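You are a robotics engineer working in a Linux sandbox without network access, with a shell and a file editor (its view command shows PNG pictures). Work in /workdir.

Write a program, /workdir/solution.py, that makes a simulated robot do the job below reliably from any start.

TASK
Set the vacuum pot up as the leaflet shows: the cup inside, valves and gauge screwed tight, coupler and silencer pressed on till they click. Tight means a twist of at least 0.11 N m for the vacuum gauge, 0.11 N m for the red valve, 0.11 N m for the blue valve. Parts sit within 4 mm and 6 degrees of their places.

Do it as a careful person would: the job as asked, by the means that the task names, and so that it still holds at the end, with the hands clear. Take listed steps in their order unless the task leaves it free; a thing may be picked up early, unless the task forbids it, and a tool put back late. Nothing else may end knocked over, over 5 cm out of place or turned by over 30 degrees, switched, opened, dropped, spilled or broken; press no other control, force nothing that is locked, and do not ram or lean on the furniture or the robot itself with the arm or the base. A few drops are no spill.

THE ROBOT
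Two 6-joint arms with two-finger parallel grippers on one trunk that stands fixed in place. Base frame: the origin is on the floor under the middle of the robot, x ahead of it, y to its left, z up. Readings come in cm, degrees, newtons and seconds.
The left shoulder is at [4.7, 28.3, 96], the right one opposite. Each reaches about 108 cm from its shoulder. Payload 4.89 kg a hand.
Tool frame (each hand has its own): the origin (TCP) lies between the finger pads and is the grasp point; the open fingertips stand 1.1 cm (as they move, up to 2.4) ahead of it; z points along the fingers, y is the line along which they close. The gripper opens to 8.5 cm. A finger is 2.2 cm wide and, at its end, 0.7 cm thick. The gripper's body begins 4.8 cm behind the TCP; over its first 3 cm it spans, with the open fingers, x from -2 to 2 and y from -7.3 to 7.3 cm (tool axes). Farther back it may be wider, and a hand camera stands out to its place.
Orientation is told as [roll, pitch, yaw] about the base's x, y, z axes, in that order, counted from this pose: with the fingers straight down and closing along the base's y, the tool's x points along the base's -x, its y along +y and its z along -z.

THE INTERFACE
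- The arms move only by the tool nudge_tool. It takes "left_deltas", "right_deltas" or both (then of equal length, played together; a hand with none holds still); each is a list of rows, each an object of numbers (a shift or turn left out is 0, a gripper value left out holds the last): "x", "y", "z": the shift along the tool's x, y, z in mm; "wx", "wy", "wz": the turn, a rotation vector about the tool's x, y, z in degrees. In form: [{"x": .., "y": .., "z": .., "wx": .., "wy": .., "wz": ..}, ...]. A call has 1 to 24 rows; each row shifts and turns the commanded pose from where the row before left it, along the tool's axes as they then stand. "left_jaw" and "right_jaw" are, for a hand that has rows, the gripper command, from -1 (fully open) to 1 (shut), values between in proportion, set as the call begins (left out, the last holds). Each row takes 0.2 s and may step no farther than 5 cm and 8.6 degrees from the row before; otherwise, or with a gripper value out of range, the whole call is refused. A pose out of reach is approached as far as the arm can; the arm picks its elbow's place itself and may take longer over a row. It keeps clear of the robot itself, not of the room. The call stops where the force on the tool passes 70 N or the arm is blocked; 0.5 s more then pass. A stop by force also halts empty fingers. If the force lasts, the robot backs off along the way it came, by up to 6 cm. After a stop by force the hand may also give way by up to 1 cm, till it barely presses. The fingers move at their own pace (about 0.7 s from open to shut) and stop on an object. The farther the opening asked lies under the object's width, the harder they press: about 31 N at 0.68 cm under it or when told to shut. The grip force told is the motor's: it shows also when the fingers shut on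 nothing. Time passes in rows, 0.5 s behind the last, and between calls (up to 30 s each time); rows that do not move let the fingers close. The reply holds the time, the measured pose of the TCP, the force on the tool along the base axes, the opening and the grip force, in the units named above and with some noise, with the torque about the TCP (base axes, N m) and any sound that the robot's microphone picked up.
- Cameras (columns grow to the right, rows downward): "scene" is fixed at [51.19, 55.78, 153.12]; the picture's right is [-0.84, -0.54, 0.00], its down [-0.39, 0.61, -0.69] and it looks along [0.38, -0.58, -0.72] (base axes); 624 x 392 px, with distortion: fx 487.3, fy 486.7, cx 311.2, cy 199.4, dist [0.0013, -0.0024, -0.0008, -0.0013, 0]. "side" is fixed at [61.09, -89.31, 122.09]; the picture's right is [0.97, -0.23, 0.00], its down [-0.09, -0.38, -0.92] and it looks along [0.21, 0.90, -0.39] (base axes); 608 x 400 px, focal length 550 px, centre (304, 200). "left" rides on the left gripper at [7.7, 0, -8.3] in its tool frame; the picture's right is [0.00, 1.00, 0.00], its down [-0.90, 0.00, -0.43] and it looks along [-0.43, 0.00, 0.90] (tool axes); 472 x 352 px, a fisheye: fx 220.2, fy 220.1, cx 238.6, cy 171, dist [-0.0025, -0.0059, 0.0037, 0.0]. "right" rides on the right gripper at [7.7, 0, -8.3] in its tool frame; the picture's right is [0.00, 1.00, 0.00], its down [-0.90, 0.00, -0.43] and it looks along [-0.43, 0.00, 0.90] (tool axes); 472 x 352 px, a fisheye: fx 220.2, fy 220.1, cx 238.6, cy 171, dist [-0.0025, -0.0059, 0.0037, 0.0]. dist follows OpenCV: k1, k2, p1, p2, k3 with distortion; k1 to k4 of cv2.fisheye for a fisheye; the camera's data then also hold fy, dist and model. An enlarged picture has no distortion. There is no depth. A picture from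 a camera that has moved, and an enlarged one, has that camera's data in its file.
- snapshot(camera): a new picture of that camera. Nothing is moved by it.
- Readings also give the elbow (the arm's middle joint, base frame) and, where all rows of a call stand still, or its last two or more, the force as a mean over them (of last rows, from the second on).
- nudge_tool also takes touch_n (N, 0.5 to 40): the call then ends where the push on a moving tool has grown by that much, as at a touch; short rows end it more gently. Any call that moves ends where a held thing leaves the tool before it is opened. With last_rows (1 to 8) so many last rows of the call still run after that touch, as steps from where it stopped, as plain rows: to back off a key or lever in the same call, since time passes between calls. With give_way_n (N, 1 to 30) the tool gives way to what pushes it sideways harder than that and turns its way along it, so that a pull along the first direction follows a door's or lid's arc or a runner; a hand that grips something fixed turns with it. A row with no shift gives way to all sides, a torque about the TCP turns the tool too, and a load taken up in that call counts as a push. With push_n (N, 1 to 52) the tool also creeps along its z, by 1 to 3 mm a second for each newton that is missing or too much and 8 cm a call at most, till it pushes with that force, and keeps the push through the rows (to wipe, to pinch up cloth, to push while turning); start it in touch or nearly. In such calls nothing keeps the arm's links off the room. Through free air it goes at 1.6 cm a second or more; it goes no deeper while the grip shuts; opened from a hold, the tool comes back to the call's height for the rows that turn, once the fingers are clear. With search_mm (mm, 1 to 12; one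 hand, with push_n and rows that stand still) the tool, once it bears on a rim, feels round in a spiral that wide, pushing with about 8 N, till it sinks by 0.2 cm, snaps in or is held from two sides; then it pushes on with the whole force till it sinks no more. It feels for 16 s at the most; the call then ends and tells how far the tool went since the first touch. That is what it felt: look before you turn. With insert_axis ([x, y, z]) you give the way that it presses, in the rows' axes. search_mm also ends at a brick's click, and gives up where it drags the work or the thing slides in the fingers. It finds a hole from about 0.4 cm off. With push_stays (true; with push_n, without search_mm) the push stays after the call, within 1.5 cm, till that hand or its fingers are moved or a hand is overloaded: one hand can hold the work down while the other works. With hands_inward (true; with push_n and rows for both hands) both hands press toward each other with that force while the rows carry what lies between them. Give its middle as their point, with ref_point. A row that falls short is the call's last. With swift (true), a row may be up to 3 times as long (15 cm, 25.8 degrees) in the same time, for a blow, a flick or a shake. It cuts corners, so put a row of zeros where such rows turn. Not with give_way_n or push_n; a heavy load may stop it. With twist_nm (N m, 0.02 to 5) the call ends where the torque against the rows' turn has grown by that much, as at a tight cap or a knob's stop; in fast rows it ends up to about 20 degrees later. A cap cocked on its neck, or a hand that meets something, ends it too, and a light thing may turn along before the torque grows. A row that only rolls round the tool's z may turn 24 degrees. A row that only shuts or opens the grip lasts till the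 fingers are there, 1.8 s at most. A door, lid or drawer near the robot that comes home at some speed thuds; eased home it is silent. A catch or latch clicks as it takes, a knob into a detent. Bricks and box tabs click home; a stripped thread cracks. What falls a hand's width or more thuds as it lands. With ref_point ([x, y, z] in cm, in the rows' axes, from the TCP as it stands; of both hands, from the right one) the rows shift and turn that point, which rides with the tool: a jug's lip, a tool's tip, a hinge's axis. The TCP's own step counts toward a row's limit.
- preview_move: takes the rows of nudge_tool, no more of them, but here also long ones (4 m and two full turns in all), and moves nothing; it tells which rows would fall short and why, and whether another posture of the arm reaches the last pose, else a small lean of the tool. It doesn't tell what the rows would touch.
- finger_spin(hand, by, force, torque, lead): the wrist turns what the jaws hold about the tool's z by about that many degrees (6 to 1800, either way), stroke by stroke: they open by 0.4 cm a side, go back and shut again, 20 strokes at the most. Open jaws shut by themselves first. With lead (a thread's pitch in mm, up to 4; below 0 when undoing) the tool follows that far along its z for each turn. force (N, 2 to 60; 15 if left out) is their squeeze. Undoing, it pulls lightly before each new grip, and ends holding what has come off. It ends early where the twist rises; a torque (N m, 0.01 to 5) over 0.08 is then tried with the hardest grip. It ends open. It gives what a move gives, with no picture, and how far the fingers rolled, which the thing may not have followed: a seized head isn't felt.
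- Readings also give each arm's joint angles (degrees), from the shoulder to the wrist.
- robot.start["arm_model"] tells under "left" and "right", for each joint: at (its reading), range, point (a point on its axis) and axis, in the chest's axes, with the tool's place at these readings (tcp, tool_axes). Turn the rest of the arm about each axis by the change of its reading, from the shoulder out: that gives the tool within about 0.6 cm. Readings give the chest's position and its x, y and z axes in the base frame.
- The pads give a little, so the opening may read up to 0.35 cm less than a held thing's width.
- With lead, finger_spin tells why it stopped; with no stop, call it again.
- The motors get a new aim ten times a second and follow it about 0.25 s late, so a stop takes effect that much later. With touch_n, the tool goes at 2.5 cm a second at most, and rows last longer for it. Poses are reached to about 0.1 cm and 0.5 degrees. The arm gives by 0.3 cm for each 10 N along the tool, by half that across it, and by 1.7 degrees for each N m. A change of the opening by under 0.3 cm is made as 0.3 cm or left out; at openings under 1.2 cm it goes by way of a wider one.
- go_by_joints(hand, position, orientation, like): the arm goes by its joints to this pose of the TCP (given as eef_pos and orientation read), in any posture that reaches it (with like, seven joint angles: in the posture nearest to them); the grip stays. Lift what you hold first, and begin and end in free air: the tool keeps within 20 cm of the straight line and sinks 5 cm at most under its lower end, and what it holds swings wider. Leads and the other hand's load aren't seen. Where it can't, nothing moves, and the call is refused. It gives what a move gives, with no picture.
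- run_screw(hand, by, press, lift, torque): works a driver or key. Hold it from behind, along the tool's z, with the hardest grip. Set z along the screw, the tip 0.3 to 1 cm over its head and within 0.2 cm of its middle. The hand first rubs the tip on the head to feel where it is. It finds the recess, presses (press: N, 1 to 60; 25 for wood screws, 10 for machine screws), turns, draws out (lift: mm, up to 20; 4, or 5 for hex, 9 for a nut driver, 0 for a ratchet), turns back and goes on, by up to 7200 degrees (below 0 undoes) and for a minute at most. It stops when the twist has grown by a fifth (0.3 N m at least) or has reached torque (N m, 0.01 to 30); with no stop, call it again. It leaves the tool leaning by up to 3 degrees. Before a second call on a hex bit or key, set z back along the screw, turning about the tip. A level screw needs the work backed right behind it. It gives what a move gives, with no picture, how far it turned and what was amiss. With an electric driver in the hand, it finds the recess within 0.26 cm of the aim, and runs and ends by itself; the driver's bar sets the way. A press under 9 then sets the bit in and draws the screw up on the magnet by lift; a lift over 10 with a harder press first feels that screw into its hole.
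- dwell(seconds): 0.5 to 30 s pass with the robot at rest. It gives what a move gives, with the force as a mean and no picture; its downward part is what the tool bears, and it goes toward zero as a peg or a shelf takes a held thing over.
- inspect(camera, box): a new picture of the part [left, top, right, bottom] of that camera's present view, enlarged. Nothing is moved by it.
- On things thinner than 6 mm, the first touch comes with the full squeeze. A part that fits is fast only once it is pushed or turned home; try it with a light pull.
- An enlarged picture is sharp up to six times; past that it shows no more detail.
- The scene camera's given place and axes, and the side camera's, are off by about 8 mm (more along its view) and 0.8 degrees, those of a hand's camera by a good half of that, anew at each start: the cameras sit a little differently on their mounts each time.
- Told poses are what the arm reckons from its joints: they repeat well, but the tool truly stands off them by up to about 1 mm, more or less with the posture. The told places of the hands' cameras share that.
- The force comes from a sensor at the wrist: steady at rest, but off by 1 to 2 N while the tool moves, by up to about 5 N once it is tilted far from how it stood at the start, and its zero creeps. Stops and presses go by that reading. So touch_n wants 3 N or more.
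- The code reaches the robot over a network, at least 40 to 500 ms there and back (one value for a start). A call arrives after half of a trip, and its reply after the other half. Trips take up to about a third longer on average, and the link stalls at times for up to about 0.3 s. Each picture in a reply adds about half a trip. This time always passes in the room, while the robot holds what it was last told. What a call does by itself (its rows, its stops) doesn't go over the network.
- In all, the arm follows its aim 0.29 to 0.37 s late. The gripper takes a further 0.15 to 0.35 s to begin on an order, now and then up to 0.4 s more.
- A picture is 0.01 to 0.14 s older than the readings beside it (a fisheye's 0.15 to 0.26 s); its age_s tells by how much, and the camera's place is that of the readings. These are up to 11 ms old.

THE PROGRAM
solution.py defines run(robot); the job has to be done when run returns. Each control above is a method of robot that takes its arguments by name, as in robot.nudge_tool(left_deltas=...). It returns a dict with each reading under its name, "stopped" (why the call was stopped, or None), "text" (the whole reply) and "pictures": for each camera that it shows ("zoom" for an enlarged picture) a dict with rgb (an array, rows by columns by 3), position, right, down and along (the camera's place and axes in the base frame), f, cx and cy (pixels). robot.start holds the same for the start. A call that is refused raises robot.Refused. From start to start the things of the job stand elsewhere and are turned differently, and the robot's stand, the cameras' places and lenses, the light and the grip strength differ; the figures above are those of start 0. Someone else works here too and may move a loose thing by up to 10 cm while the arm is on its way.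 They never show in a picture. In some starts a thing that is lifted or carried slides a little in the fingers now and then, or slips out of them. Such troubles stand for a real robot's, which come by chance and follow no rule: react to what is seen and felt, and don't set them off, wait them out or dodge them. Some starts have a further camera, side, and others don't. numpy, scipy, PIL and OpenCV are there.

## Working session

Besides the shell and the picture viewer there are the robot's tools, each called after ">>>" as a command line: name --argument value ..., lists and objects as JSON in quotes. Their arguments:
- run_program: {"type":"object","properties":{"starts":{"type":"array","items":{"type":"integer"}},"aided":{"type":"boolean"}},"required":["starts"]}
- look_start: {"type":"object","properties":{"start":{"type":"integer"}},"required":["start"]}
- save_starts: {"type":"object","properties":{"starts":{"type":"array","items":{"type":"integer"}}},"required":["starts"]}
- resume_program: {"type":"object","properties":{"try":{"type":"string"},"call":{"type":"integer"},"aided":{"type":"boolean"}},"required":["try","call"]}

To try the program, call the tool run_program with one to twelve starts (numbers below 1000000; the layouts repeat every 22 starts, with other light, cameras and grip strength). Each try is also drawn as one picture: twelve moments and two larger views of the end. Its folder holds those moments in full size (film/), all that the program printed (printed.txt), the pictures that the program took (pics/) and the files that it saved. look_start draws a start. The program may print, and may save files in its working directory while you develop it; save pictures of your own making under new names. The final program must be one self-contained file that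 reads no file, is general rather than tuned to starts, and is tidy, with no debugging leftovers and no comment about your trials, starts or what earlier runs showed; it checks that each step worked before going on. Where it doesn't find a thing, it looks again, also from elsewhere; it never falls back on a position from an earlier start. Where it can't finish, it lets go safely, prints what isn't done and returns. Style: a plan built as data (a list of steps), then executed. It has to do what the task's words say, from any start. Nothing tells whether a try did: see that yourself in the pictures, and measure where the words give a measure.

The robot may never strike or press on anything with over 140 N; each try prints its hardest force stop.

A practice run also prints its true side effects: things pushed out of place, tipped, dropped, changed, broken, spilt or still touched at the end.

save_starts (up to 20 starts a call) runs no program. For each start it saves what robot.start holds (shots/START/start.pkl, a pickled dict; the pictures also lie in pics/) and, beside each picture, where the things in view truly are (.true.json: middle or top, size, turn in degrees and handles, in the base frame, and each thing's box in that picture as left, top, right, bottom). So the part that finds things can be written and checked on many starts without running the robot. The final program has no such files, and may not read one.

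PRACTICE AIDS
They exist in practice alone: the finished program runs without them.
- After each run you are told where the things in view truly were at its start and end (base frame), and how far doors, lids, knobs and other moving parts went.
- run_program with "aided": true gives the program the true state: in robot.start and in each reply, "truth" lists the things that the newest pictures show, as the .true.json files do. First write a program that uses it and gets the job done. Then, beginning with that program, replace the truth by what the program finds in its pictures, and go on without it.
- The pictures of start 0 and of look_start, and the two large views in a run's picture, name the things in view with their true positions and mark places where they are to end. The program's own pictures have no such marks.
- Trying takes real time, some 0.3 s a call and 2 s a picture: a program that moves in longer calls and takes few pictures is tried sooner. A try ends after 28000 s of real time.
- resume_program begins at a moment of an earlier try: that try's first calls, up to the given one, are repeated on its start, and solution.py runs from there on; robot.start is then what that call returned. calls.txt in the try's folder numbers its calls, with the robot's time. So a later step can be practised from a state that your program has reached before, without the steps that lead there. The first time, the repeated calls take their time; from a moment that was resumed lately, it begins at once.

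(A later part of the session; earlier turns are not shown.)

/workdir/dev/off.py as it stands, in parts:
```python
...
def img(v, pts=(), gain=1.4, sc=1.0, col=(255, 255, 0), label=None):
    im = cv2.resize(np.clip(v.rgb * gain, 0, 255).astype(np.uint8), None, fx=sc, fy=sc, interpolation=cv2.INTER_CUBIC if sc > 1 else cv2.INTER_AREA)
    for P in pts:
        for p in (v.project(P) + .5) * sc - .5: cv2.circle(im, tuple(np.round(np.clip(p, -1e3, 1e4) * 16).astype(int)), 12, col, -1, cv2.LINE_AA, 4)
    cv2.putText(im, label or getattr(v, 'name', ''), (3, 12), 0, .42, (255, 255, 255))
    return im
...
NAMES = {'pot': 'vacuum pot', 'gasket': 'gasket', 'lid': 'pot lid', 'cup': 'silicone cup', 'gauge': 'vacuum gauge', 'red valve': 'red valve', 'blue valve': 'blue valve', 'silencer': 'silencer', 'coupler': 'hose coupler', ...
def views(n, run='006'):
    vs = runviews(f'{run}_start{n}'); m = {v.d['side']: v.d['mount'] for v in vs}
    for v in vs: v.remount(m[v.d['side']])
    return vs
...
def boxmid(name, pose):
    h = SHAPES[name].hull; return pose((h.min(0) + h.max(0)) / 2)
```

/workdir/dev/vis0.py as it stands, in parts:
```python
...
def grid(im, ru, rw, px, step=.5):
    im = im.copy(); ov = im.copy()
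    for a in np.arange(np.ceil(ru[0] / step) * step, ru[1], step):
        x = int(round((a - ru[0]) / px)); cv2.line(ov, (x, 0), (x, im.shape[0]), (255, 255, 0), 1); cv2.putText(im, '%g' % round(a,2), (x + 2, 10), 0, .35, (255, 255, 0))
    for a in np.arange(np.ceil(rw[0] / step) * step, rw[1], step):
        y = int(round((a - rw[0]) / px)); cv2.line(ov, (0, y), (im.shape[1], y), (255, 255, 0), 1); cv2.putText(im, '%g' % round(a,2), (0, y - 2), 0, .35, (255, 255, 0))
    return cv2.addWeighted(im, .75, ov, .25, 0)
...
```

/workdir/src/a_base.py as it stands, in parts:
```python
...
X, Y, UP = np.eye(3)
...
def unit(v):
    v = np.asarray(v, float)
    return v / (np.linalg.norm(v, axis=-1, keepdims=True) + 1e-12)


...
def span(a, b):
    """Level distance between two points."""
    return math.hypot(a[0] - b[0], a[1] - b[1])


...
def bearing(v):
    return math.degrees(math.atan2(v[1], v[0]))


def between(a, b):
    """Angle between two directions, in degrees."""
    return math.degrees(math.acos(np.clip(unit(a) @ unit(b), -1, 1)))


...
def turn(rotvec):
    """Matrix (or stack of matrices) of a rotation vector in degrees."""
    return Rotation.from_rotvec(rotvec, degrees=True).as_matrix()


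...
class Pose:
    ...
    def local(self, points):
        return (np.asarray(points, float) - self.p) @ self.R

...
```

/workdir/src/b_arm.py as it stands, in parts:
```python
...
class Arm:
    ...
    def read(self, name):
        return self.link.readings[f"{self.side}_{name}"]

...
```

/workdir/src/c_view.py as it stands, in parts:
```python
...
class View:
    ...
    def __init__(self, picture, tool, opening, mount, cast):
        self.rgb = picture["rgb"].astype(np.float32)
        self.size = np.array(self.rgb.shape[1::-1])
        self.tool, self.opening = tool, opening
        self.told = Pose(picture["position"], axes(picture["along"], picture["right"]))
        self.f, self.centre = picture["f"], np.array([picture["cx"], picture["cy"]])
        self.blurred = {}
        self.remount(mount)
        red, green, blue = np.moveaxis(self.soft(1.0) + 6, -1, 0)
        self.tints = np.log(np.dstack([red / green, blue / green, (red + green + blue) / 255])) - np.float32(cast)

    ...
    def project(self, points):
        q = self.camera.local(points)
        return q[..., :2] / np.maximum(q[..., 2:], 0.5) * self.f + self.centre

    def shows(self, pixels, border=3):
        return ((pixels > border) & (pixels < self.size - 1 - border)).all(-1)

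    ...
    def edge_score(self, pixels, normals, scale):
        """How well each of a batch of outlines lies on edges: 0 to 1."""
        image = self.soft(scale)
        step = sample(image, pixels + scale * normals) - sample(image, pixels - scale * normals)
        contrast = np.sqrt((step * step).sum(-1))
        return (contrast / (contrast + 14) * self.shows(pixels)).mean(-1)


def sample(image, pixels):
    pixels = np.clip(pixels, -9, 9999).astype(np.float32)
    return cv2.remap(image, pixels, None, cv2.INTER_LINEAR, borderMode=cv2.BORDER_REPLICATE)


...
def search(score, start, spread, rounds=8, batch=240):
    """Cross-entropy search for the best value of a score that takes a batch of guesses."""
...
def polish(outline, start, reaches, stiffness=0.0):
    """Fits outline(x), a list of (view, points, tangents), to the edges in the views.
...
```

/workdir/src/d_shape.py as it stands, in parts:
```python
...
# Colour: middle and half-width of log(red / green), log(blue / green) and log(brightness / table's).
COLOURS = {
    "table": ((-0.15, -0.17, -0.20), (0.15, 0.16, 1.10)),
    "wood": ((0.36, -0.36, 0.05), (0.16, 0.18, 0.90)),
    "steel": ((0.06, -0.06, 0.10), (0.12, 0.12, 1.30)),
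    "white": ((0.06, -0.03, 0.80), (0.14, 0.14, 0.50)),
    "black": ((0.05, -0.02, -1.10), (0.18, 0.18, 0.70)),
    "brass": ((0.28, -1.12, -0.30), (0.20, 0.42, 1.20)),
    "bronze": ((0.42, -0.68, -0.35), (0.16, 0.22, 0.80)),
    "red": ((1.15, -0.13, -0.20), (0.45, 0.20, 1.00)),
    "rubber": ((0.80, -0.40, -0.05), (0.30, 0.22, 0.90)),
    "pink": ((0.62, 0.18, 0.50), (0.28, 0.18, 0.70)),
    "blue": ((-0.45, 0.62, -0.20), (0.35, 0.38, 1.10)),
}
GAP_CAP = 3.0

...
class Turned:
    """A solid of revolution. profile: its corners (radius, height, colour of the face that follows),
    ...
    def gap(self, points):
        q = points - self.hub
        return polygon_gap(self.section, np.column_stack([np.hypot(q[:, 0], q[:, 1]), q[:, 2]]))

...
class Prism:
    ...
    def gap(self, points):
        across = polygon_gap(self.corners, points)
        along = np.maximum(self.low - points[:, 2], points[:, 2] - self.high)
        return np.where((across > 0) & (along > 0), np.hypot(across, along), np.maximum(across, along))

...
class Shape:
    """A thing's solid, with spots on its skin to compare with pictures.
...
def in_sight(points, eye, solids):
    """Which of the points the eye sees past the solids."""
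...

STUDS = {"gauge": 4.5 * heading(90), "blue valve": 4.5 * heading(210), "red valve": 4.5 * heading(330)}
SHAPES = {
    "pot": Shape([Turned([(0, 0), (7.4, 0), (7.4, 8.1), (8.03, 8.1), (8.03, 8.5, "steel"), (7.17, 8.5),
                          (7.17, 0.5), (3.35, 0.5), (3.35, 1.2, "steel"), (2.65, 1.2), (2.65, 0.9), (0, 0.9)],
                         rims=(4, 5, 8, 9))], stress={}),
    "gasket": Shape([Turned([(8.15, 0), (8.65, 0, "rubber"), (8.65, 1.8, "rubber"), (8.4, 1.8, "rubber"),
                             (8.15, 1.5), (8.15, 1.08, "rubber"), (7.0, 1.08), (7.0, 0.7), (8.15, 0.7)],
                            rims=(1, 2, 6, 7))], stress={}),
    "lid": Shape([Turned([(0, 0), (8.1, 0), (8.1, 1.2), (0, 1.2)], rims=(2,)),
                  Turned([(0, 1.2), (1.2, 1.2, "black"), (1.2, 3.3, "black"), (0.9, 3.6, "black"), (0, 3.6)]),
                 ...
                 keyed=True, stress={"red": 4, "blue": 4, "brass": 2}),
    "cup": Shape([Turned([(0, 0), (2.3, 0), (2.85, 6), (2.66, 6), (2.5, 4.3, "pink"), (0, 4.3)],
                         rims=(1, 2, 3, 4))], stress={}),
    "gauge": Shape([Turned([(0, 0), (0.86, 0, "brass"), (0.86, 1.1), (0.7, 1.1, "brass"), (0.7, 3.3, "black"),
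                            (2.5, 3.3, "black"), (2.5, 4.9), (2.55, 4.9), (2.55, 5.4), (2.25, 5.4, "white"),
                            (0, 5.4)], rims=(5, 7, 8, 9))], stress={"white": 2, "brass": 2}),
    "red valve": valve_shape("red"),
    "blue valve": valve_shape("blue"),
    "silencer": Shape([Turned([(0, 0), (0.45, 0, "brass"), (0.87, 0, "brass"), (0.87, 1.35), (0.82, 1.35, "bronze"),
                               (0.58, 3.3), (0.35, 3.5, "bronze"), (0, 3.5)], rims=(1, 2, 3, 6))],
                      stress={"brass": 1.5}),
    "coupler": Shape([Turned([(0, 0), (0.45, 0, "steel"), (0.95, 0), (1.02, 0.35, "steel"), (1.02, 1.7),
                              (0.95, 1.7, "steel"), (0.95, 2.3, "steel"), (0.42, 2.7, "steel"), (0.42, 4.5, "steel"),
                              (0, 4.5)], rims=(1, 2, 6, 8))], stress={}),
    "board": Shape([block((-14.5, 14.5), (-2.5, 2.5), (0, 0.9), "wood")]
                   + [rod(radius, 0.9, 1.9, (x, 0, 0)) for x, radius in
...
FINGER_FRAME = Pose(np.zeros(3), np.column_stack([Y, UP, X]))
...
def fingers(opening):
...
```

View /tmp/a.png

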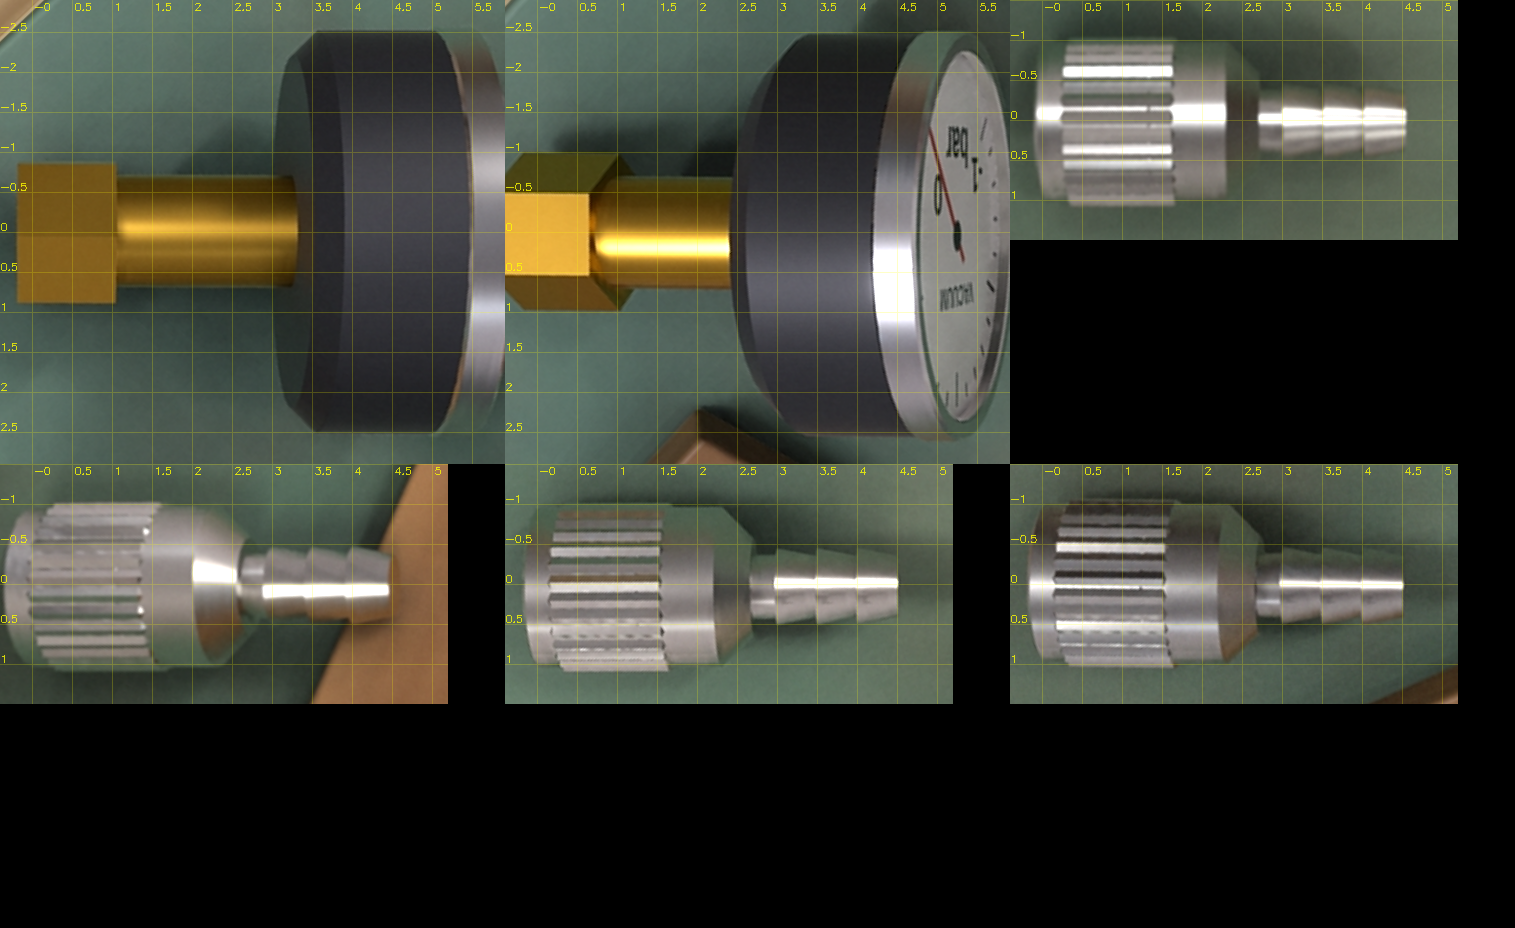

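```bash
cd /workdir && python - <<'EOF'
import re
s=open('src/d_shape.py').read()
a=s.index('COLOURS = {'); b=s.index('GAP_CAP =')
s=s[:a]+'''COLOURS = {
    "table": ((-0.17, -0.17, -0.20), (0.15, 0.16, 1.10)),
    "wood": ((0.33, -0.38, -0.05), (0.18, 0.20, 0.90)),
    "steel": ((0.05, -0.06, 0.10), (0.12, 0.12, 1.30)),
    "white": ((0.04, -0.04, 0.76), (0.14, 0.14, 0.50)),
    "black": ((0.02, -0.03, -0.95), (0.16, 0.18, 0.65)),
    "brass": ((0.28, -1.10, -0.30), (0.20, 0.42, 1.20)),
    "bronze": ((0.42, -0.68, -0.38), (0.16, 0.22, 0.80)),
    "red": ((1.12, -0.14, -0.20), (0.45, 0.20, 1.00)),
    "rubber": ((0.81, -0.43, -0.15), (0.30, 0.22, 0.90)),
    "pink": ((0.64, 0.16, 0.35), (0.28, 0.18, 0.70)),
    "blue": ((-0.40, 0.59, -0.20), (0.35, 0.36, 1.10)),
}
'''+s[b:]
a=s.index('    "pot": Shape('); b=s.index('    "gasket": Shape(')
s=s[:a]+'''    "pot": Shape([Turned([(0, 0), (7.4, 0), (7.4, 8.1), (8.06, 8.1), (8.06, 8.5, "steel"), (7.15, 8.5),
                          (7.15, 0.9), (3.24, 0.9), (3.24, 2.15, "steel"), (2.5, 2.15), (2.5, 0.9, "steel"),
                          (0, 0.9)], rims=(4, 5, 8))], stress={}),
'''+s[b:]
a=s.index('    "gauge": Shape('); b=s.index('    "red valve": valve')
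s=s[:a]+'''    "gauge": Shape([Turned([(0, 0), (0.45, 0, "brass"), (0.92, 0, "brass"), (0.92, 1.2), (0.68, 1.2, "brass"),
                            (0.68, 3.2, "black"), (2.15, 3.2, "black"), (2.48, 3.6, "black"), (2.48, 5.03),
                            (2.53, 5.03), (2.53, 5.45), (2.23, 5.33, "white"), (0, 5.33)],
                           rims=(2, 7, 9, 10, 11))], stress={"white": 2, "brass": 2}),
'''+s[b:]
a=s.index('    "coupler": Shape('); b=s.index('    "board": Shape(')
s=s[:a]+'''    "coupler": Shape([Turned([(0, 0), (0.45, 0, "steel"), (0.95, 0), (1.02, 0.25, "steel"), (1.02, 1.65),
                              (0.95, 1.65, "steel"), (0.95, 2.3, "steel"), (0.42, 2.75), (0.42, 2.95, "steel"),
                              (0.38, 4.5, "steel"), (0, 4.5)], rims=(1, 2, 3, 4, 6, 8, 9))], stress={}),
'''+s[b:]
s=s.replace('Turned([(0, 0), (8.1, 0), (8.1, 1.2), (0, 1.2)], rims=(2,))','Turned([(0, 0), (8.02, 0), (8.02, 1.2), (0, 1.2)], rims=(2,))')
s=s.replace('(2.85, 6), (2.66, 6)','(2.86, 6), (2.66, 6)')
open('src/d_shape.py','w').write(s)
EOF
cat > src/e_fit.py <<'EOF'


# ---------------------------------------------------------------- fitting a shape to pictures

@dataclass
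class Sighting:
    pose: Pose
    colour: float = 0.0
    outline: float = 0.0

    @property
    def worth(self):
        return self.colour + self.outline


def likeness(tints, tones, tolerances):
    return 1 / (1 + (((tints - tones) / tolerances) ** 2).sum(-1) ** 2)


def colour_match(shape, turns, places, views, usable, every=1):
    """For a batch of poses: how well the skin's colours, and not its surroundings', match the views.

    usable(view, pixels) tells which of the spots may be looked at."""
    spots, normals, tones, tolerances = (a[::every].astype(np.float32) for a in (
        shape.spots, shape.normals, shape.tones, shape.tolerances))
    middles, turns = places + turns @ shape.middle, np.swapaxes(turns, 1, 2).astype(np.float32)
    inside, around, seen, beside, whole = np.zeros((5, len(places)))
    for view in views:
        k = np.flatnonzero(view.shows(view.project(middles), -view.pixels(shape.radius / 2, middles)[:, None]))
        if not len(k):
            continue
        points, outwards = spots @ turns[k] + places[k, None].astype(np.float32), normals @ turns[k]
        facing = (outwards @ unit(view.camera.p - middles[k])[..., None].astype(np.float32))[..., 0]
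        pixels = view.project(points)
        shown = view.shows(pixels) * usable(view, pixels)
        front, limb = np.maximum(facing, 0), shown * (np.abs(facing) < 0.3)
        halo = view.project(points + 0.35 * outwards)
        inside[k] += (front * shown * likeness(sample(view.tints, pixels), tones, tolerances)).sum(1)
        around[k] += (limb * likeness(sample(view.tints, halo), tones, tolerances)).sum(1)
        seen[k] += (front * shown).sum(1)
        beside[k] += limb.sum(1)
        whole[k] = np.maximum(whole[k], front.sum(1))
    return inside / np.maximum(seen, 0.3 * whole + 1e-6) - 0.5 * around / (beside + 3)


class Fit:
    """Fits a shape to views near a guess.

    spread: how far off the guess may be, along and about the axes of frame (cm, degrees)."""

    def __init__(self, shape, guess, views, others, spread, frame=np.eye(3)):
        self.shape, self.guess, self.pose, self.views = shape, guess, guess, views
        self.spread, self.frame = np.array(spread, float), frame
        self.blocking = {view: others + [view.fingers] for view in views}

    def nudged(self, x):
        """Turns and places of the pose shifted by x[:3] and turned about its middle by x[3:]."""
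        rotvec, axis = x[..., 3:] @ self.frame.T, self.pose.axis
        if not self.shape.keyed:
            rotvec = rotvec - (rotvec @ axis)[..., None] * axis
        turns = turn(rotvec) @ self.pose.R
        return turns, self.pose(self.shape.middle) + x[..., :3] @ self.frame.T - turns @ self.shape.middle

    def moved(self, x):
        return Pose(*self.nudged(x)[::-1])

    def strayed(self, turns, places):
        shift = places + turns @ self.shape.middle - self.guess(self.shape.middle)
        tip = np.degrees(np.cross(self.guess.axis, turns[..., 2]))
        return np.concatenate([shift @ self.frame, tip @ self.frame], -1) / self.spread

    def cues(self):
        """Which spots each view has in sight, and the edges that it shows."""
        shape, pose = self.shape, self.pose
        lifted, spots, edges = pose(shape.spots + 0.05 * shape.normals), {}, []
        for view in self.views:
            eye, others = view.camera.p, self.blocking[view]
            averted = shape.normals @ pose.R.T @ unit(eye - pose.p) < 0.3
            spots[view] = in_sight(lifted, eye, others) & (averted | in_sight(lifted, eye, [(shape, pose)]))
            points, tangents = shape.edges(pose.local(eye))
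            seen = view.shows(view.project(pose(points))) & in_sight(pose(points), eye, [(shape, pose)] + others)
            if seen.sum() > 10:
                edges.append((view, points[seen], tangents[seen]))
        return (lambda view, _: spots[view]), edges

    def roughly(self, scale, blur):
        usable, edges = self.cues()

        def score(xs):
            turns, places = self.nudged(xs)
            total = colour_match(self.shape, turns, places, self.views, usable, every=2)
            for view, points, tangents in edges:
                pixels = view.project(points @ np.swapaxes(turns, 1, 2) + places[:, None])
                across = view.normals(self.pose(points), tangents @ self.pose.R.T)[1]
                width = round(max(1.0, view.pixels(blur, self.pose.p)))
                total += view.edge_score(pixels, across, width) / len(edges)
            return total - 0.004 * (self.strayed(turns, places) ** 2).sum(1)

        self.pose = self.moved(search(score, np.zeros(6), self.spread * scale, 7, 160)[0])

    def sighting(self, stages=((1.0, 0.12), (0.35, 0.05))):
        for scale, blur in stages:
            self.roughly(scale, blur)
        usable, edges = self.cues()
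        if not edges:
            return Sighting(self.pose)

        def outline(x):
            there = self.moved(x)
            return [(view, there(points), tangents @ there.R.T) for view, points, tangents in edges]

        x, share = polish(outline, np.zeros(6), (5, 3, 2), 1.5 / self.spread)
        pose = self.moved(x)
        return Sighting(pose, colour_match(self.shape, pose.R[None], pose.p[None], self.views, usable)[0], share)
EOF
python - <<'EOF'
s=open('/workdir/src/c_view.py').read()
s=s.replace('''    def shows(self, pixels, border=3):''','''    def pixels(self, length, at):
        """How many pixels a length makes at a place."""
        return length * self.f / np.linalg.norm(at - self.camera.p, axis=-1)

    def shows(self, pixels, border=3):''')
s=s.replace('''        self.tool, self.opening = tool, opening
''','''        self.tool, self.opening = tool, opening
        self.fingers = (fingers(round(opening, 1)), tool @ FINGER_FRAME)
''')
open('/workdir/src/c_view.py','w').write(s)
EOF
cat > src/f_find.py <<'EOF'


# ---------------------------------------------------------------- finding things on the table

UPRIGHT, LYING = (0, 0), (90, 0)
VALVE_RESTS = ((90, 71), (90, -71), (90, 180), UPRIGHT)


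@dataclass(frozen=True)
class Looks:
    """rests: the (tilt, spin) in which a thing comes to rest. anchor: a height on its axis with the
    colours seen there. sure: the worth from which a sighting is believed."""
    rests: tuple
    anchor: tuple = ()
    sure: float = 0.85
    headings: range = range(0, 360, 15)


LOOKS = {
    "pot": Looks((UPRIGHT,)),
    "gasket": Looks((UPRIGHT,)),
    "lid": Looks((UPRIGHT,), (3.0, "black"), headings=range(0, 360, 8)),
    "cup": Looks((UPRIGHT,)),
    "gauge": Looks((UPRIGHT, (68, 0), (180, 0)), (4.6, "white", "black")),
    "board": Looks((UPRIGHT,), (0.9, "wood"), headings=range(-140, -39, 4)),
    "red valve": Looks(VALVE_RESTS, (2.2, "red")),
    "blue valve": Looks(VALVE_RESTS, (2.2, "blue")),
    "silencer": Looks((LYING, UPRIGHT), (1.4, "brass", "bronze")),
    "coupler": Looks((LYING, UPRIGHT), (1.3, "steel"), sure=0.8),
}
RESTING = (0.5, 0.5, 0.1, 1.5, 1.5, 8)
ANYHOW = (0.45, 0.45, 0.45, 12, 12, 10)


def attitude(rest, bearing_):
    return turn(UP * bearing_) @ turn(Y * rest[0]) @ turn(UP * rest[1])


def rested(shape, turns, anchor, over):
    """Places for the turned shape with its anchor above the points over, and its lowest point at their height."""
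    places = over - turns @ anchor
    places[..., 2] = over[..., 2] - (turns[..., 2, :] @ shape.hull.T).min(-1)
    return places


def covered(view, solids, above):
    """The part of a view that shows the fingers or those pieces of the solids that rise above a height."""
    mask = np.zeros(view.size[::-1], np.uint8)
    for shape, pose in solids + [view.fingers]:
        for piece in shape.pieces:
            corners = pose(piece.hull)
            if corners[:, 2].max() > above:
                pixels = np.clip(view.project(corners), -9999, 9999).astype(np.int32)
                cv2.fillConvexPoly(mask, cv2.convexHull(pixels), 1)
    return cv2.dilate(mask, np.ones((5, 5), np.uint8))


def uncovered(views, solids, above):
    masks = {view: covered(view, solids, above) for view in views}
    return lambda view, pixels: sample(masks[view], pixels) == 0


class Table:
    """The table top on a grid: where it is, where it is bare, and where other things stand on it."""
    CELL, CORNER, CLUTTER_HEIGHT = 0.5, np.array([35.0, -70.0]), 15.0

    def __init__(self, height, views, solids):
        self.height = height
        cells = np.moveaxis(np.mgrid[:180, :280], 0, -1) * self.CELL + self.CORNER
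        self.points = np.dstack([cells, np.full(cells.shape[:2], height)])
        usable = uncovered(views, solids, height)
        seen, green = np.zeros((2, *cells.shape[:2]), bool)
        for view in views:
            pixels = view.project(self.points)
            shown = view.shows(pixels) & usable(view, pixels)
            seen |= shown
            green |= shown & (likeness(sample(view.tints, pixels), *COLOURS["table"]) > 0.4)
        green = self.solid(green, 3)
        top = np.zeros(green.shape, np.uint8)
        cv2.fillConvexPoly(top, cv2.convexHull(cv2.findNonZero(green.astype(np.uint8))), 1)
        clutter = self.solid(seen & ~green & np.maximum.accumulate(green), 9)
        self.to_edge, self.to_clutter, self.to_bare, self.bare = map(self.depth, (top, ~clutter, ~green, green))

    @staticmethod
    def solid(region, size):
        return cv2.morphologyEx(region.astype(np.uint8), cv2.MORPH_OPEN, np.ones((size, size), np.uint8)) > 0

    def depth(self, region):
        return cv2.distanceTransform(region.astype(np.uint8), cv2.DIST_L2, 5) * self.CELL

    def at(self, grid, points):
        cells = np.clip((points[..., :2] - self.CORNER) / self.CELL + 0.5, 0, np.array(grid.shape) - 1).astype(int)
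        return grid[cells[..., 0], cells[..., 1]]

    def clutter_gap(self, points):
        return np.maximum(self.at(self.to_clutter, points) - 0.5, points[..., 2] - self.height - self.CLUTTER_HEIGHT)


def proposals(name, views, others, grounds, count):
    """The likeliest poses of a thing that rests on one of the points grounds, going by colour."""
    shape, looks = SHAPES[name], LOOKS[name]
    usable = uncovered(views, others, grounds[:, 2].min() + 1.0)
    anchor = UP * (looks.anchor[0] if looks.anchor else 0)
    found = []
    for rest in looks.rests:
        turns = np.array([attitude(rest, h) for h in (looks.headings if shape.keyed or rest[0] % 180 else [0])])
        over = grounds
        if looks.anchor:
            points = (rested(shape, turns[0], anchor, grounds) + turns[0] @ anchor)[:, None]
            hint, seen = np.zeros((2, len(grounds)))
            for view in views:
                pixels = view.project(points)
                shown = (view.shows(pixels) & usable(view, pixels))[:, 0]
                tints = sample(view.tints, pixels)[:, 0]
                hint += shown * np.max([likeness(tints, *COLOURS[colour]) for colour in looks.anchor[1:]], 0)
                seen += shown
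            hint /= seen + 0.2
            over = grounds[[k for k in np.argsort(-hint)[:400] if hint[k] > 0.25]]
        places = rested(shape, turns[:, None], anchor, over[None] + 0 * turns[:, None, 0]).reshape(-1, 3)
        turns = np.repeat(turns, len(over), 0)
        scores = colour_match(shape, turns, places, views, usable, every=4)
        found += [(scores[k], Pose(places[k], turns[k])) for k in np.argsort(-scores)[:300]]
    chosen = []
    for score, pose in sorted(found, key=lambda pair: -pair[0]):
        apart = all(span(pose(shape.middle), other(shape.middle)) > 2 or between(pose.axis, other.axis) > 60
                    for other in chosen)
        if score > 0.15 and len(chosen) < count and apart:
            chosen.append(pose)
    return chosen


def best_views(views, shape, pose, count=3):
    """Of each camera place the view that shows the thing best, and of these the nearest."""
    middle, best = pose(shape.middle), {}
    for view in sorted(views, key=lambda view: -np.abs(view.project(middle) - view.centre).max()):
        if view.shows(view.project(middle), -view.pixels(shape.radius / 2, middle)):
            best[tuple(view.tool.p.round())] = view
    return sorted(best.values(), key=lambda view: -view.pixels(1, middle))[:count]


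def settled(name, pose, views, others, levels):
    """The thing's pose near a guess; one in which it rests on a level is favoured."""
    shape = SHAPES[name]
    rests = [attitude(rest, bearing(pose.axis if rest[0] % 180 else pose.R[:, 0])) for rest in LOOKS[name].rests]
    loose = Fit(shape, pose, views, others, ANYHOW).sighting()
    middle = loose.pose(shape.middle)
    rests = [attitude(rest, bearing(loose.pose.axis if rest[0] % 180 else loose.pose.R[:, 0]))
             for rest in LOOKS[name].rests]
    guesses = [Pose(rested(shape, R, shape.middle, np.array([*middle[:2], level])), R)
               for R in rests if between(R[:, 2], loose.pose.axis) < 35 for level in levels]
    guesses = [guess for guess in guesses if abs(guess(shape.middle)[2] - middle[2]) < 0.8]
    if guesses:
        scores = colour_match(shape, np.array([g.R for g in guesses]), np.array([g.p for g in guesses]),
                              views, lambda *_: True)
        resting = Fit(shape, guesses[scores.argmax()], views, others, RESTING).sighting()
        if resting.worth > loose.worth - 0.06:
            return resting
    return loose
EOF
cat >> dev/off.py <<'EOF'
def drawn(v, shape, pose, others=(), **kw):
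    e = Fit(shape, pose, [v], list(others), np.ones(6)).cues()[1]
    return img(v, [pose(e[0][1])] if e else [], **kw)
EOF
cat > dev/t4.py <<'EOF'
from off import *
ims=[]
for n in map(int,sys.argv[1:]):
    vs=[v for v in views(n) if v.name.endswith('sur')]; T=vs[-1].d['truth']
    t0=time.time(); table=Table(74.0,vs,[]); found={}; out=[]
    for name in LOOKS:
        S=SHAPES[name]; others=[(SHAPES[k],p) for k,p in found.items()]
        step=2 if S.radius>3.7 else 1
        ok=(table.to_edge>0)&(table.to_bare<(9 if S.radius>3.7 else 4.5))
        g=table.points[::step,::step][ok[::step,::step]]
        if 'board' in found: g[:,2]+=0.9*(SHAPES['board'].gap(found['board'].local(g+UP*.4))<0)
        t1=time.time(); ps=proposals(name,vs,others,g,3); t2=time.time()
        ss=[]
        for p in ps:
            s=settled(name,p,best_views(vs,S,p),others,[74,74.9]); ss.append(s)
        ss.sort(key=lambda s:-s.worth)
        t=T[NAMES[name]]; c=np.array(t['centre'])
        errs=[np.linalg.norm(boxmid(name,s.pose)-c) for s in ss]
        if ss: found[name]=ss[0].pose
        print(n,name.ljust(10),'%.1f %.1f'%(t2-t1,time.time()-t2),' | '.join('e%.2f t%d c%.2f o%.2f'%(e,abs(between(s.pose.axis,UP)-t['tilt']),s.colour,s.outline) for e,s in zip(errs,ss)),'BAD' if not ss or errs[0]>.5 else '',flush=True)
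    table=Table(74.0,vs,[(SHAPES[k],p) for k,p in found.items()])
    im=np.zeros((180,280,3),np.uint8); im[table.to_edge>0]=80; im[table.bare>0]=(0,160,0); im[table.to_clutter==0]=(200,0,0); cv2.imwrite(f'/tmp/map{n}.png',im[::-1,::-1,::-1])
EOF
cd dev && export OMP_NUM_THREADS=1 && (python t4.py 0 1 2 3 4 > /tmp/o1 2>&1 & python t4.py 5 6 7 8 9 > /tmp/o2 2>&1; wait; cat /tmp/o1 /tmp/o2)
```

```text
Traceback (most recent call last):
  File "/workdir/dev/t4.py", line 15, in <module>
    s=settled(name,p,best_views(vs,S,p),others,[74,74.9]); ss.append(s)
  File "<string>", line 929, in settled
  File "<string>", line 773, in sighting
  File "<string>", line 769, in roughly
  File "<string>", line 335, in search
  File "<string>", line 761, in score
  File "<string>", line 705, in colour_match
ValueError: operands could not be broadcast together with shapes (160,167) (334,) 
Traceback (most recent call last):
  File "/workdir/dev/t4.py", line 15, in <module>
    s=settled(name,p,best_views(vs,S,p),others,[74,74.9]); ss.append(s)
  File "<string>", line 929, in settled
  File "<string>", line 773, in sighting
  File "<string>", line 769, in roughly
  File "<string>", line 335, in search
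  File "<string>", line 761, in score
  File "<string>", line 705, in colour_match
ValueError: operands could not be broadcast together with shapes (161,167) (334,) 
```

```bash
cd /workdir && python - <<'EOF'
s=open('src/e_fit.py').read()
s=s.replace("total = colour_match(self.shape, turns, places, self.views, usable, every=2)","total = colour_match(self.shape, turns, places, self.views, usable, 2)")
s=s.replace("return (lambda view, _: spots[view]), edges","return (lambda view, _, every: spots[view][::every]), edges")
s=s.replace("usable(view, pixels) tells which","usable(view, pixels, every) tells which")
s=s.replace("shown = view.shows(pixels) * usable(view, pixels)","shown = view.shows(pixels) * usable(view, pixels, every)")
open('src/e_fit.py','w').write(s)
s=open('src/f_find.py').read()
s=s.replace("return lambda view, pixels: sample","return lambda view, pixels, every=1: sample")
s=s.replace('''    rests = [attitude(rest, bearing(pose.axis if rest[0] % 180 else pose.R[:, 0])) for rest in LOOKS[name].rests]
''','')
open('src/f_find.py','w').write(s)
EOF
cd dev && export OMP_NUM_THREADS=1 && (python t4.py 0 1 2 3 4 > /tmp/o1 2>&1 & python t4.py 5 6 7 8 9 > /tmp/o2 2>&1; wait; cat /tmp/o1 /tmp/o2)
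```

```text
0 pot        0.3 3.2 e18.36 t17 c0.99 o0.57 | e18.40 t17 c0.99 o0.57 | e25.26 t34 c0.99 o0.38 BAD
0 gasket     0.3 3.7 e0.09 t2 c0.71 o0.98 | e0.09 t2 c0.71 o0.97 | e0.09 t2 c0.71 o0.97 
0 lid        0.3 1.3 e0.04 t0 c0.64 o0.90 | e3.52 t21 c0.29 o0.25 
0 cup        0.3 3.4 e0.10 t0 c0.96 o0.92 | e0.10 t0 c0.96 o0.92 | e0.10 t0 c0.96 o0.91 
0 gauge      0.7 2.0 e60.33 t69 c0.92 o0.46 | e55.28 t68 c0.94 o0.30 | e57.13 t69 c0.93 o0.17 BAD
0 board      0.5 3.9 e0.10 t4 c0.89 o0.84 | e4.16 t5 c0.80 o0.78 | e11.04 t5 c0.70 o0.54 
0 red valve  0.7 4.5 e0.15 t5 c0.60 o0.81 | e0.96 t9 c0.50 o0.77 | e1.22 t0 c0.41 o0.38 
0 blue valve 1.1 3.7 e0.12 t0 c0.64 o0.83 | e0.06 t0 c0.37 o0.37 | e1.13 t4 c0.27 o0.39 
0 silencer   0.2 1.2 e0.74 t6 c0.79 o0.94 | e2.20 t49 c0.87 o0.76 | e1.03 t6 c0.39 o0.52 BAD
0 coupler    0.7 2.6 e0.98 t4 c0.74 o0.81 | e5.69 t86 c0.78 o0.67 | e36.46 t71 c0.73 o0.31 BAD
1 pot        0.4 2.6 e19.55 t18 c0.91 o0.33 | e19.81 t15 c0.87 o0.36 | e22.59 t36 c0.85 o0.29 BAD
1 gasket     0.4 4.3 e0.18 t0 c0.67 o0.94 | e15.65 t7 c0.29 o0.36 | e15.33 t1 c0.28 o0.36 
1 lid        0.5 3.2 e0.16 t0 c0.73 o0.80 | e68.69 t19 c0.28 o0.39 | e72.45 t30 c0.12 o0.27 
1 cup        0.3 2.9 e0.07 t0 c0.93 o0.91 | e0.07 t0 c0.93 o0.91 | e0.07 t0 c0.92 o0.91 
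1 gauge      0.6 1.9 e50.01 t0 c0.86 o0.49 | e59.23 t0 c0.83 o0.40 | e56.76 t0 c0.92 o0.25 BAD
1 board      0.4 4.3 e0.17 t1 c0.84 o0.80 | e0.17 t1 c0.84 o0.80 | e10.39 t1 c0.67 o0.52 
1 red valve  0.6 3.9 e0.13 t0 c0.54 o0.75 | e0.99 t1 c0.44 o0.66 | e33.92 t0 c0.33 o0.50 
1 blue valve 1.5 4.6 e0.10 t0 c0.58 o0.79 | e0.89 t3 c0.47 o0.72 | e1.16 t3 c0.38 o0.43 
1 silencer   0.2 1.5 e0.25 t2 c0.77 o0.92 | e2.25 t54 c0.78 o0.76 | e21.30 t20 c0.39 o0.47 
1 coupler    0.5 3.2 e46.36 t0 c0.76 o0.41 | e48.06 t70 c0.74 o0.42 | e49.42 t1 c0.69 o0.40 BAD
2 pot        0.3 3.5 e16.63 t3 c0.95 o0.36 | e16.66 t1 c0.92 o0.33 | e17.14 t0 c0.89 o0.29 BAD
2 gasket     0.3 3.3 e0.36 t2 c0.78 o0.95 | e0.34 t2 c0.78 o0.95 | e0.31 t2 c0.77 o0.96 
2 lid        0.2 1.2 e0.07 t0 c0.64 o0.90 
2 cup        0.3 3.2 e0.29 t0 c0.96 o0.82 | e0.29 t0 c0.96 o0.82 | e0.29 t0 c0.96 o0.81 
2 gauge      0.4 3.0 e45.95 t68 c0.88 o0.56 | e52.14 t69 c0.88 o0.44 | e38.50 t68 c0.61 o0.40 BAD
2 board      0.4 3.1 e0.09 t2 c0.94 o0.98 | e0.08 t2 c0.94 o0.98 | e5.10 t2 c0.84 o0.69 
2 red valve  1.0 3.4 e0.29 t1 c0.62 o0.91 | e46.76 t1 c0.48 o0.40 | e47.10 t0 c0.66 o0.21 
2 blue valve 0.6 3.8 e0.65 t17 c0.50 o0.74 | e1.40 t3 c0.53 o0.67 | e0.52 t11 c0.24 o0.74 BAD
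2 silencer   0.2 2.2 e0.24 t9 c0.77 o0.79 | e0.24 t9 c0.77 o0.77 | e58.09 t7 c0.49 o0.52 
2 coupler    0.8 2.6 e0.07 t0 c0.78 o0.77 | e2.05 t83 c0.63 o0.56 | e33.89 t3 c0.72 o0.45 
3 pot        0.3 1.6 e30.60 t29 c0.92 o0.27 | e32.02 t35 c0.92 o0.23 | e31.75 t44 c0.91 o0.22 BAD
3 gasket     0.3 2.0 e0.25 t1 c0.81 o0.79 | e15.46 t0 c0.26 o0.36 | e14.88 t0 c0.10 o0.23 
3 lid        0.2 3.5 e0.16 t0 c0.65 o0.94 | e70.34 t2 c0.21 o0.25 | e64.76 t0 c0.09 o0.31 
3 cup        0.3 2.5 e0.16 t0 c0.93 o0.92 | e0.16 t0 c0.93 o0.92 | e0.16 t0 c0.93 o0.92 
3 gauge      0.4 2.6 e45.35 t68 c0.96 o0.48 | e45.90 t67 c0.94 o0.40 | e42.33 t67 c0.88 o0.24 BAD
3 board      0.3 3.1 e0.26 t0 c0.84 o0.95 | e4.90 t0 c0.72 o0.70 | e5.22 t0 c0.75 o0.64 
3 red valve  0.9 2.3 e0.25 t0 c0.53 o0.76 | e68.76 t49 c0.64 o0.36 | e72.52 t55 c0.28 o0.24 
3 blue valve 0.8 1.1 e1.10 t2 c0.64 o0.88 | e1.64 t6 c0.49 o0.70 | e3.40 t16 c0.37 o0.43 BAD
3 silencer   0.2 3.0 e0.22 t1 c0.75 o0.95 | e1.56 t30 c0.47 o0.55 | e1.40 t29 c0.43 o0.53 
3 coupler    0.9 2.9 e1.78 t82 c0.73 o0.55 | e44.49 t4 c0.62 o0.28 | e24.20 t4 c0.55 o0.26 BAD
4 pot        0.3 2.1 e19.00 t3 c0.91 o0.41 | e15.23 t1 c0.93 o0.34 | e32.61 t40 c0.78 o0.23 BAD
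4 gasket     0.3 4.3 e0.29 t2 c0.68 o0.98 | e0.29 t1 c0.68 o0.98 | e15.36 t1 c0.15 o0.25 
4 lid        0.2 1.2 e0.21 t0 c0.66 o0.91 
4 cup        0.2 2.1 e0.12 t0 c0.96 o0.92 | e0.12 t0 c0.96 o0.92 | e0.16 t0 c0.98 o0.90 
4 gauge      0.4 1.5 e48.66 t78 c0.89 o0.40 | e57.04 t46 c0.89 o0.26 | e41.25 t68 c0.78 o0.23 BAD
4 board      0.3 3.4 e0.23 t0 c0.90 o0.86 | e0.20 t0 c0.85 o0.68 | e9.30 t2 c0.70 o0.57 
4 red valve  0.8 1.1 e0.86 t0 c0.68 o0.88 | e1.45 t6 c0.52 o0.72 | e2.44 t11 c0.37 o0.32 BAD
4 blue valve 0.8 4.0 e0.06 t0 c0.58 o0.69 | e1.15 t0 c0.48 o0.65 | e1.15 t16 c0.39 o0.38 
4 silencer   0.2 2.4 e0.20 t0 c0.72 o0.95 | e0.20 t0 c0.72 o0.95 | e1.14 t57 c0.62 o0.58 
4 coupler    0.7 3.2 e0.27 t2 c0.77 o0.78 | e23.56 t13 c0.75 o0.41 | e46.88 t0 c0.66 o0.38 
5 pot        0.3 3.8 e11.13 t21 c0.99 o0.35 | e10.67 t2 c0.99 o0.24 | e9.86 t2 c0.99 o0.23 BAD
5 gasket     0.3 3.6 e0.15 t0 c0.69 o0.92 | e1.59 t5 c0.62 o0.40 | e16.37 t3 c0.20 o0.29 
5 lid        0.3 2.7 e0.11 t0 c0.61 o0.87 | e74.38 t0 c0.14 o0.26 
5 cup        0.2 3.5 e0.19 t0 c0.96 o0.89 | e0.27 t0 c0.97 o0.84 | e0.28 t0 c0.96 o0.82 
5 gauge      0.5 2.5 e0.36 t0 c0.76 o0.68 | e51.41 t68 c0.82 o0.51 | e52.38 t69 c0.83 o0.49 
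5 board      0.5 3.5 e0.06 t5 c0.93 o0.92 | e2.06 t4 c0.88 o0.73 | e6.01 t4 c0.84 o0.64 
5 red valve  0.4 5.1 e0.18 t1 c0.56 o0.76 | e1.15 t27 c0.41 o0.66 | e0.25 t13 c0.29 o0.34 
5 blue valve 0.6 6.9 e0.10 t0 c0.60 o0.82 | e0.11 t0 c0.60 o0.82 | e1.11 t1 c0.44 o0.70 
5 silencer   0.2 2.9 e0.04 t1 c0.83 o0.84 | e0.29 t39 c0.28 o0.69 | e2.21 t18 c0.42 o0.54 
5 coupler    0.8 4.4 e0.15 t3 c0.74 o0.72 | e41.68 t25 c0.64 o0.44 | e43.79 t3 c0.66 o0.40 
6 pot        0.4 3.6 e0.20 t0 c0.99 o0.96 | e34.02 t45 c0.92 o0.26 | e36.31 t26 c0.89 o0.18 
6 gasket     0.3 3.8 e0.27 t3 c0.79 o0.97 | e15.68 t13 c0.39 o0.37 | e15.50 t16 c0.22 o0.20 
6 lid        0.2 2.4 e0.17 t0 c0.56 o0.84 | e71.05 t1 c0.22 o0.27 
6 cup        0.3 3.2 e0.14 t0 c0.84 o0.89 | e0.15 t0 c0.84 o0.89 | e0.15 t0 c0.84 o0.88 
6 gauge      0.6 2.5 e62.20 t67 c0.91 o0.45 | e71.52 t67 c0.93 o0.28 | e51.29 t68 c0.80 o0.25 BAD
6 board      0.4 3.2 e0.48 t0 c0.86 o0.89 | e7.61 t0 c0.68 o0.53 | e11.13 t4 c0.64 o0.51 
6 red valve  0.8 1.4 e1.18 t3 c0.62 o0.87 | e1.98 t7 c0.49 o0.78 | e46.68 t88 c0.30 o0.23 BAD
6 blue valve 0.5 2.6 e0.18 t0 c0.62 o0.82 | e0.92 t0 c0.42 o0.65 | e39.03 t7 c0.31 o0.50 
6 silencer   0.2 1.7 e0.18 t3 c0.84 o0.94 | e2.01 t10 c0.52 o0.65 | e0.71 t78 c0.63 o0.48 
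6 coupler    0.6 3.5 e38.83 t6 c0.67 o0.43 | e37.64 t0 c0.68 o0.34 | e42.08 t0 c0.63 o0.29 BAD
7 pot        0.3 2.5 e22.54 t20 c0.98 o0.44 | e22.01 t20 c0.97 o0.43 | e25.38 t28 c0.98 o0.32 BAD
7 gasket     0.3 3.4 e0.23 t2 c0.72 o1.00 | e0.25 t2 c0.72 o1.00 | e15.47 t1 c0.22 o0.12 
7 lid        0.3 1.3 e0.12 t1 c0.56 o0.90 
7 cup        0.2 3.1 e0.12 t0 c0.96 o0.91 | e0.12 t0 c0.96 o0.91 | e0.11 t0 c0.96 o0.91 
7 gauge      0.6 1.6 e54.88 t67 c0.94 o0.48 | e63.19 t68 c0.85 o0.44 | e60.97 t67 c0.96 o0.31 BAD
7 board      0.4 3.6 e0.07 t0 c0.87 o0.83 | e0.07 t0 c0.87 o0.82 | e3.72 t5 c0.79 o0.52 
7 red valve  0.3 0.9 e0.73 t0 c0.59 o0.79 | e1.36 t3 c0.47 o0.74 | e65.42 t1 c0.28 o0.53 BAD
7 blue valve 0.9 3.5 e0.13 t0 c0.58 o0.82 | e1.04 t0 c0.45 o0.70 | e0.99 t0 c0.39 o0.42 
7 silencer   0.1 2.5 e0.07 t1 c0.69 o0.90 | e1.82 t51 c0.50 o0.60 | e1.45 t2 c0.36 o0.60 
7 coupler    0.6 2.8 e74.39 t0 c0.61 o0.45 | e36.30 t1 c0.68 o0.36 | e36.22 t0 c0.64 o0.38 BAD
8 pot        0.3 2.3 e19.38 t24 c0.99 o0.47 | e11.32 t14 c0.96 o0.44 | e11.88 t13 c0.98 o0.39 BAD
8 gasket     0.3 2.4 e0.20 t0 c0.68 o0.91 | e0.09 t0 c0.64 o0.91 | e15.24 t21 c0.11 o0.19 
8 lid        0.4 2.5 e0.03 t0 c0.63 o0.88 | e0.10 t1 c0.00 o0.88 
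8 cup        0.2 3.0 e0.11 t0 c0.94 o0.87 | e0.11 t0 c0.94 o0.87 | e0.10 t0 c0.94 o0.87 
8 gauge      0.5 2.3 e0.30 t6 c0.74 o0.67 | e79.18 t66 c0.78 o0.55 | e88.82 t68 c0.66 o0.51 
8 board      0.4 3.1 e0.17 t6 c0.83 o0.95 | e5.83 t12 c0.74 o0.72 | e3.65 t5 c0.73 o0.55 
8 red valve  0.4 4.1 e0.09 t1 c0.57 o0.77 | e1.10 t0 c0.46 o0.67 | e0.83 t9 c0.30 o0.39 
8 blue valve 0.3 2.2 e59.44 t65 c0.30 o0.55 | e57.70 t1 c0.12 o0.50 | e54.97 t2 c0.11 o0.47 BAD
8 silencer   0.2 2.7 e0.15 t0 c0.74 o0.91 | e0.14 t0 c0.74 o0.91 | e1.14 t84 c0.54 o0.67 
8 coupler    0.6 3.0 e0.19 t1 c0.73 o0.57 | e42.34 t1 c0.72 o0.43 | e24.71 t0 c0.59 o0.16 
9 pot        0.2 2.8 e25.31 t3 c0.92 o0.46 | e20.31 t9 c0.93 o0.38 | e34.69 t54 c0.92 o0.37 BAD
9 gasket     0.3 3.1 e0.29 t1 c0.74 o0.99 | e15.18 t35 c0.18 o0.22 | e14.95 t1 c0.14 o0.20 
9 lid        1.0 4.0 e0.15 t0 c0.59 o0.93 | e0.15 t0 c0.59 o0.93 | e0.15 t0 c0.59 o0.92 
9 cup        0.2 2.9 e0.22 t0 c0.94 o0.92 | e0.22 t0 c0.94 o0.92 | e0.23 t0 c0.94 o0.91 
9 gauge      0.7 1.0 e3.05 t2 c0.81 o0.86 | e59.60 t59 c0.91 o0.37 | e53.92 t56 c0.85 o0.43 BAD
9 board      0.3 3.3 e0.31 t1 c0.91 o0.78 | e5.13 t0 c0.81 o0.61 | e2.07 t1 c0.86 o0.50 
9 red valve  0.4 4.2 e0.17 t1 c0.61 o0.86 | e0.50 t2 c0.46 o0.77 | e1.10 t2 c0.43 o0.77 
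9 blue valve 0.4 3.2 e0.07 t0 c0.52 o0.72 | e1.95 t11 c0.35 o0.64 | e0.34 t5 c0.26 o0.32 
9 silencer   0.1 2.2 e0.10 t0 c0.79 o0.92 | e0.37 t85 c0.62 o0.54 | e1.34 t13 c0.41 o0.47 
9 coupler    0.6 3.5 e45.46 t13 c0.59 o0.42 | e47.61 t1 c0.70 o0.31 | e48.85 t88 c0.65 o0.33 BAD
```

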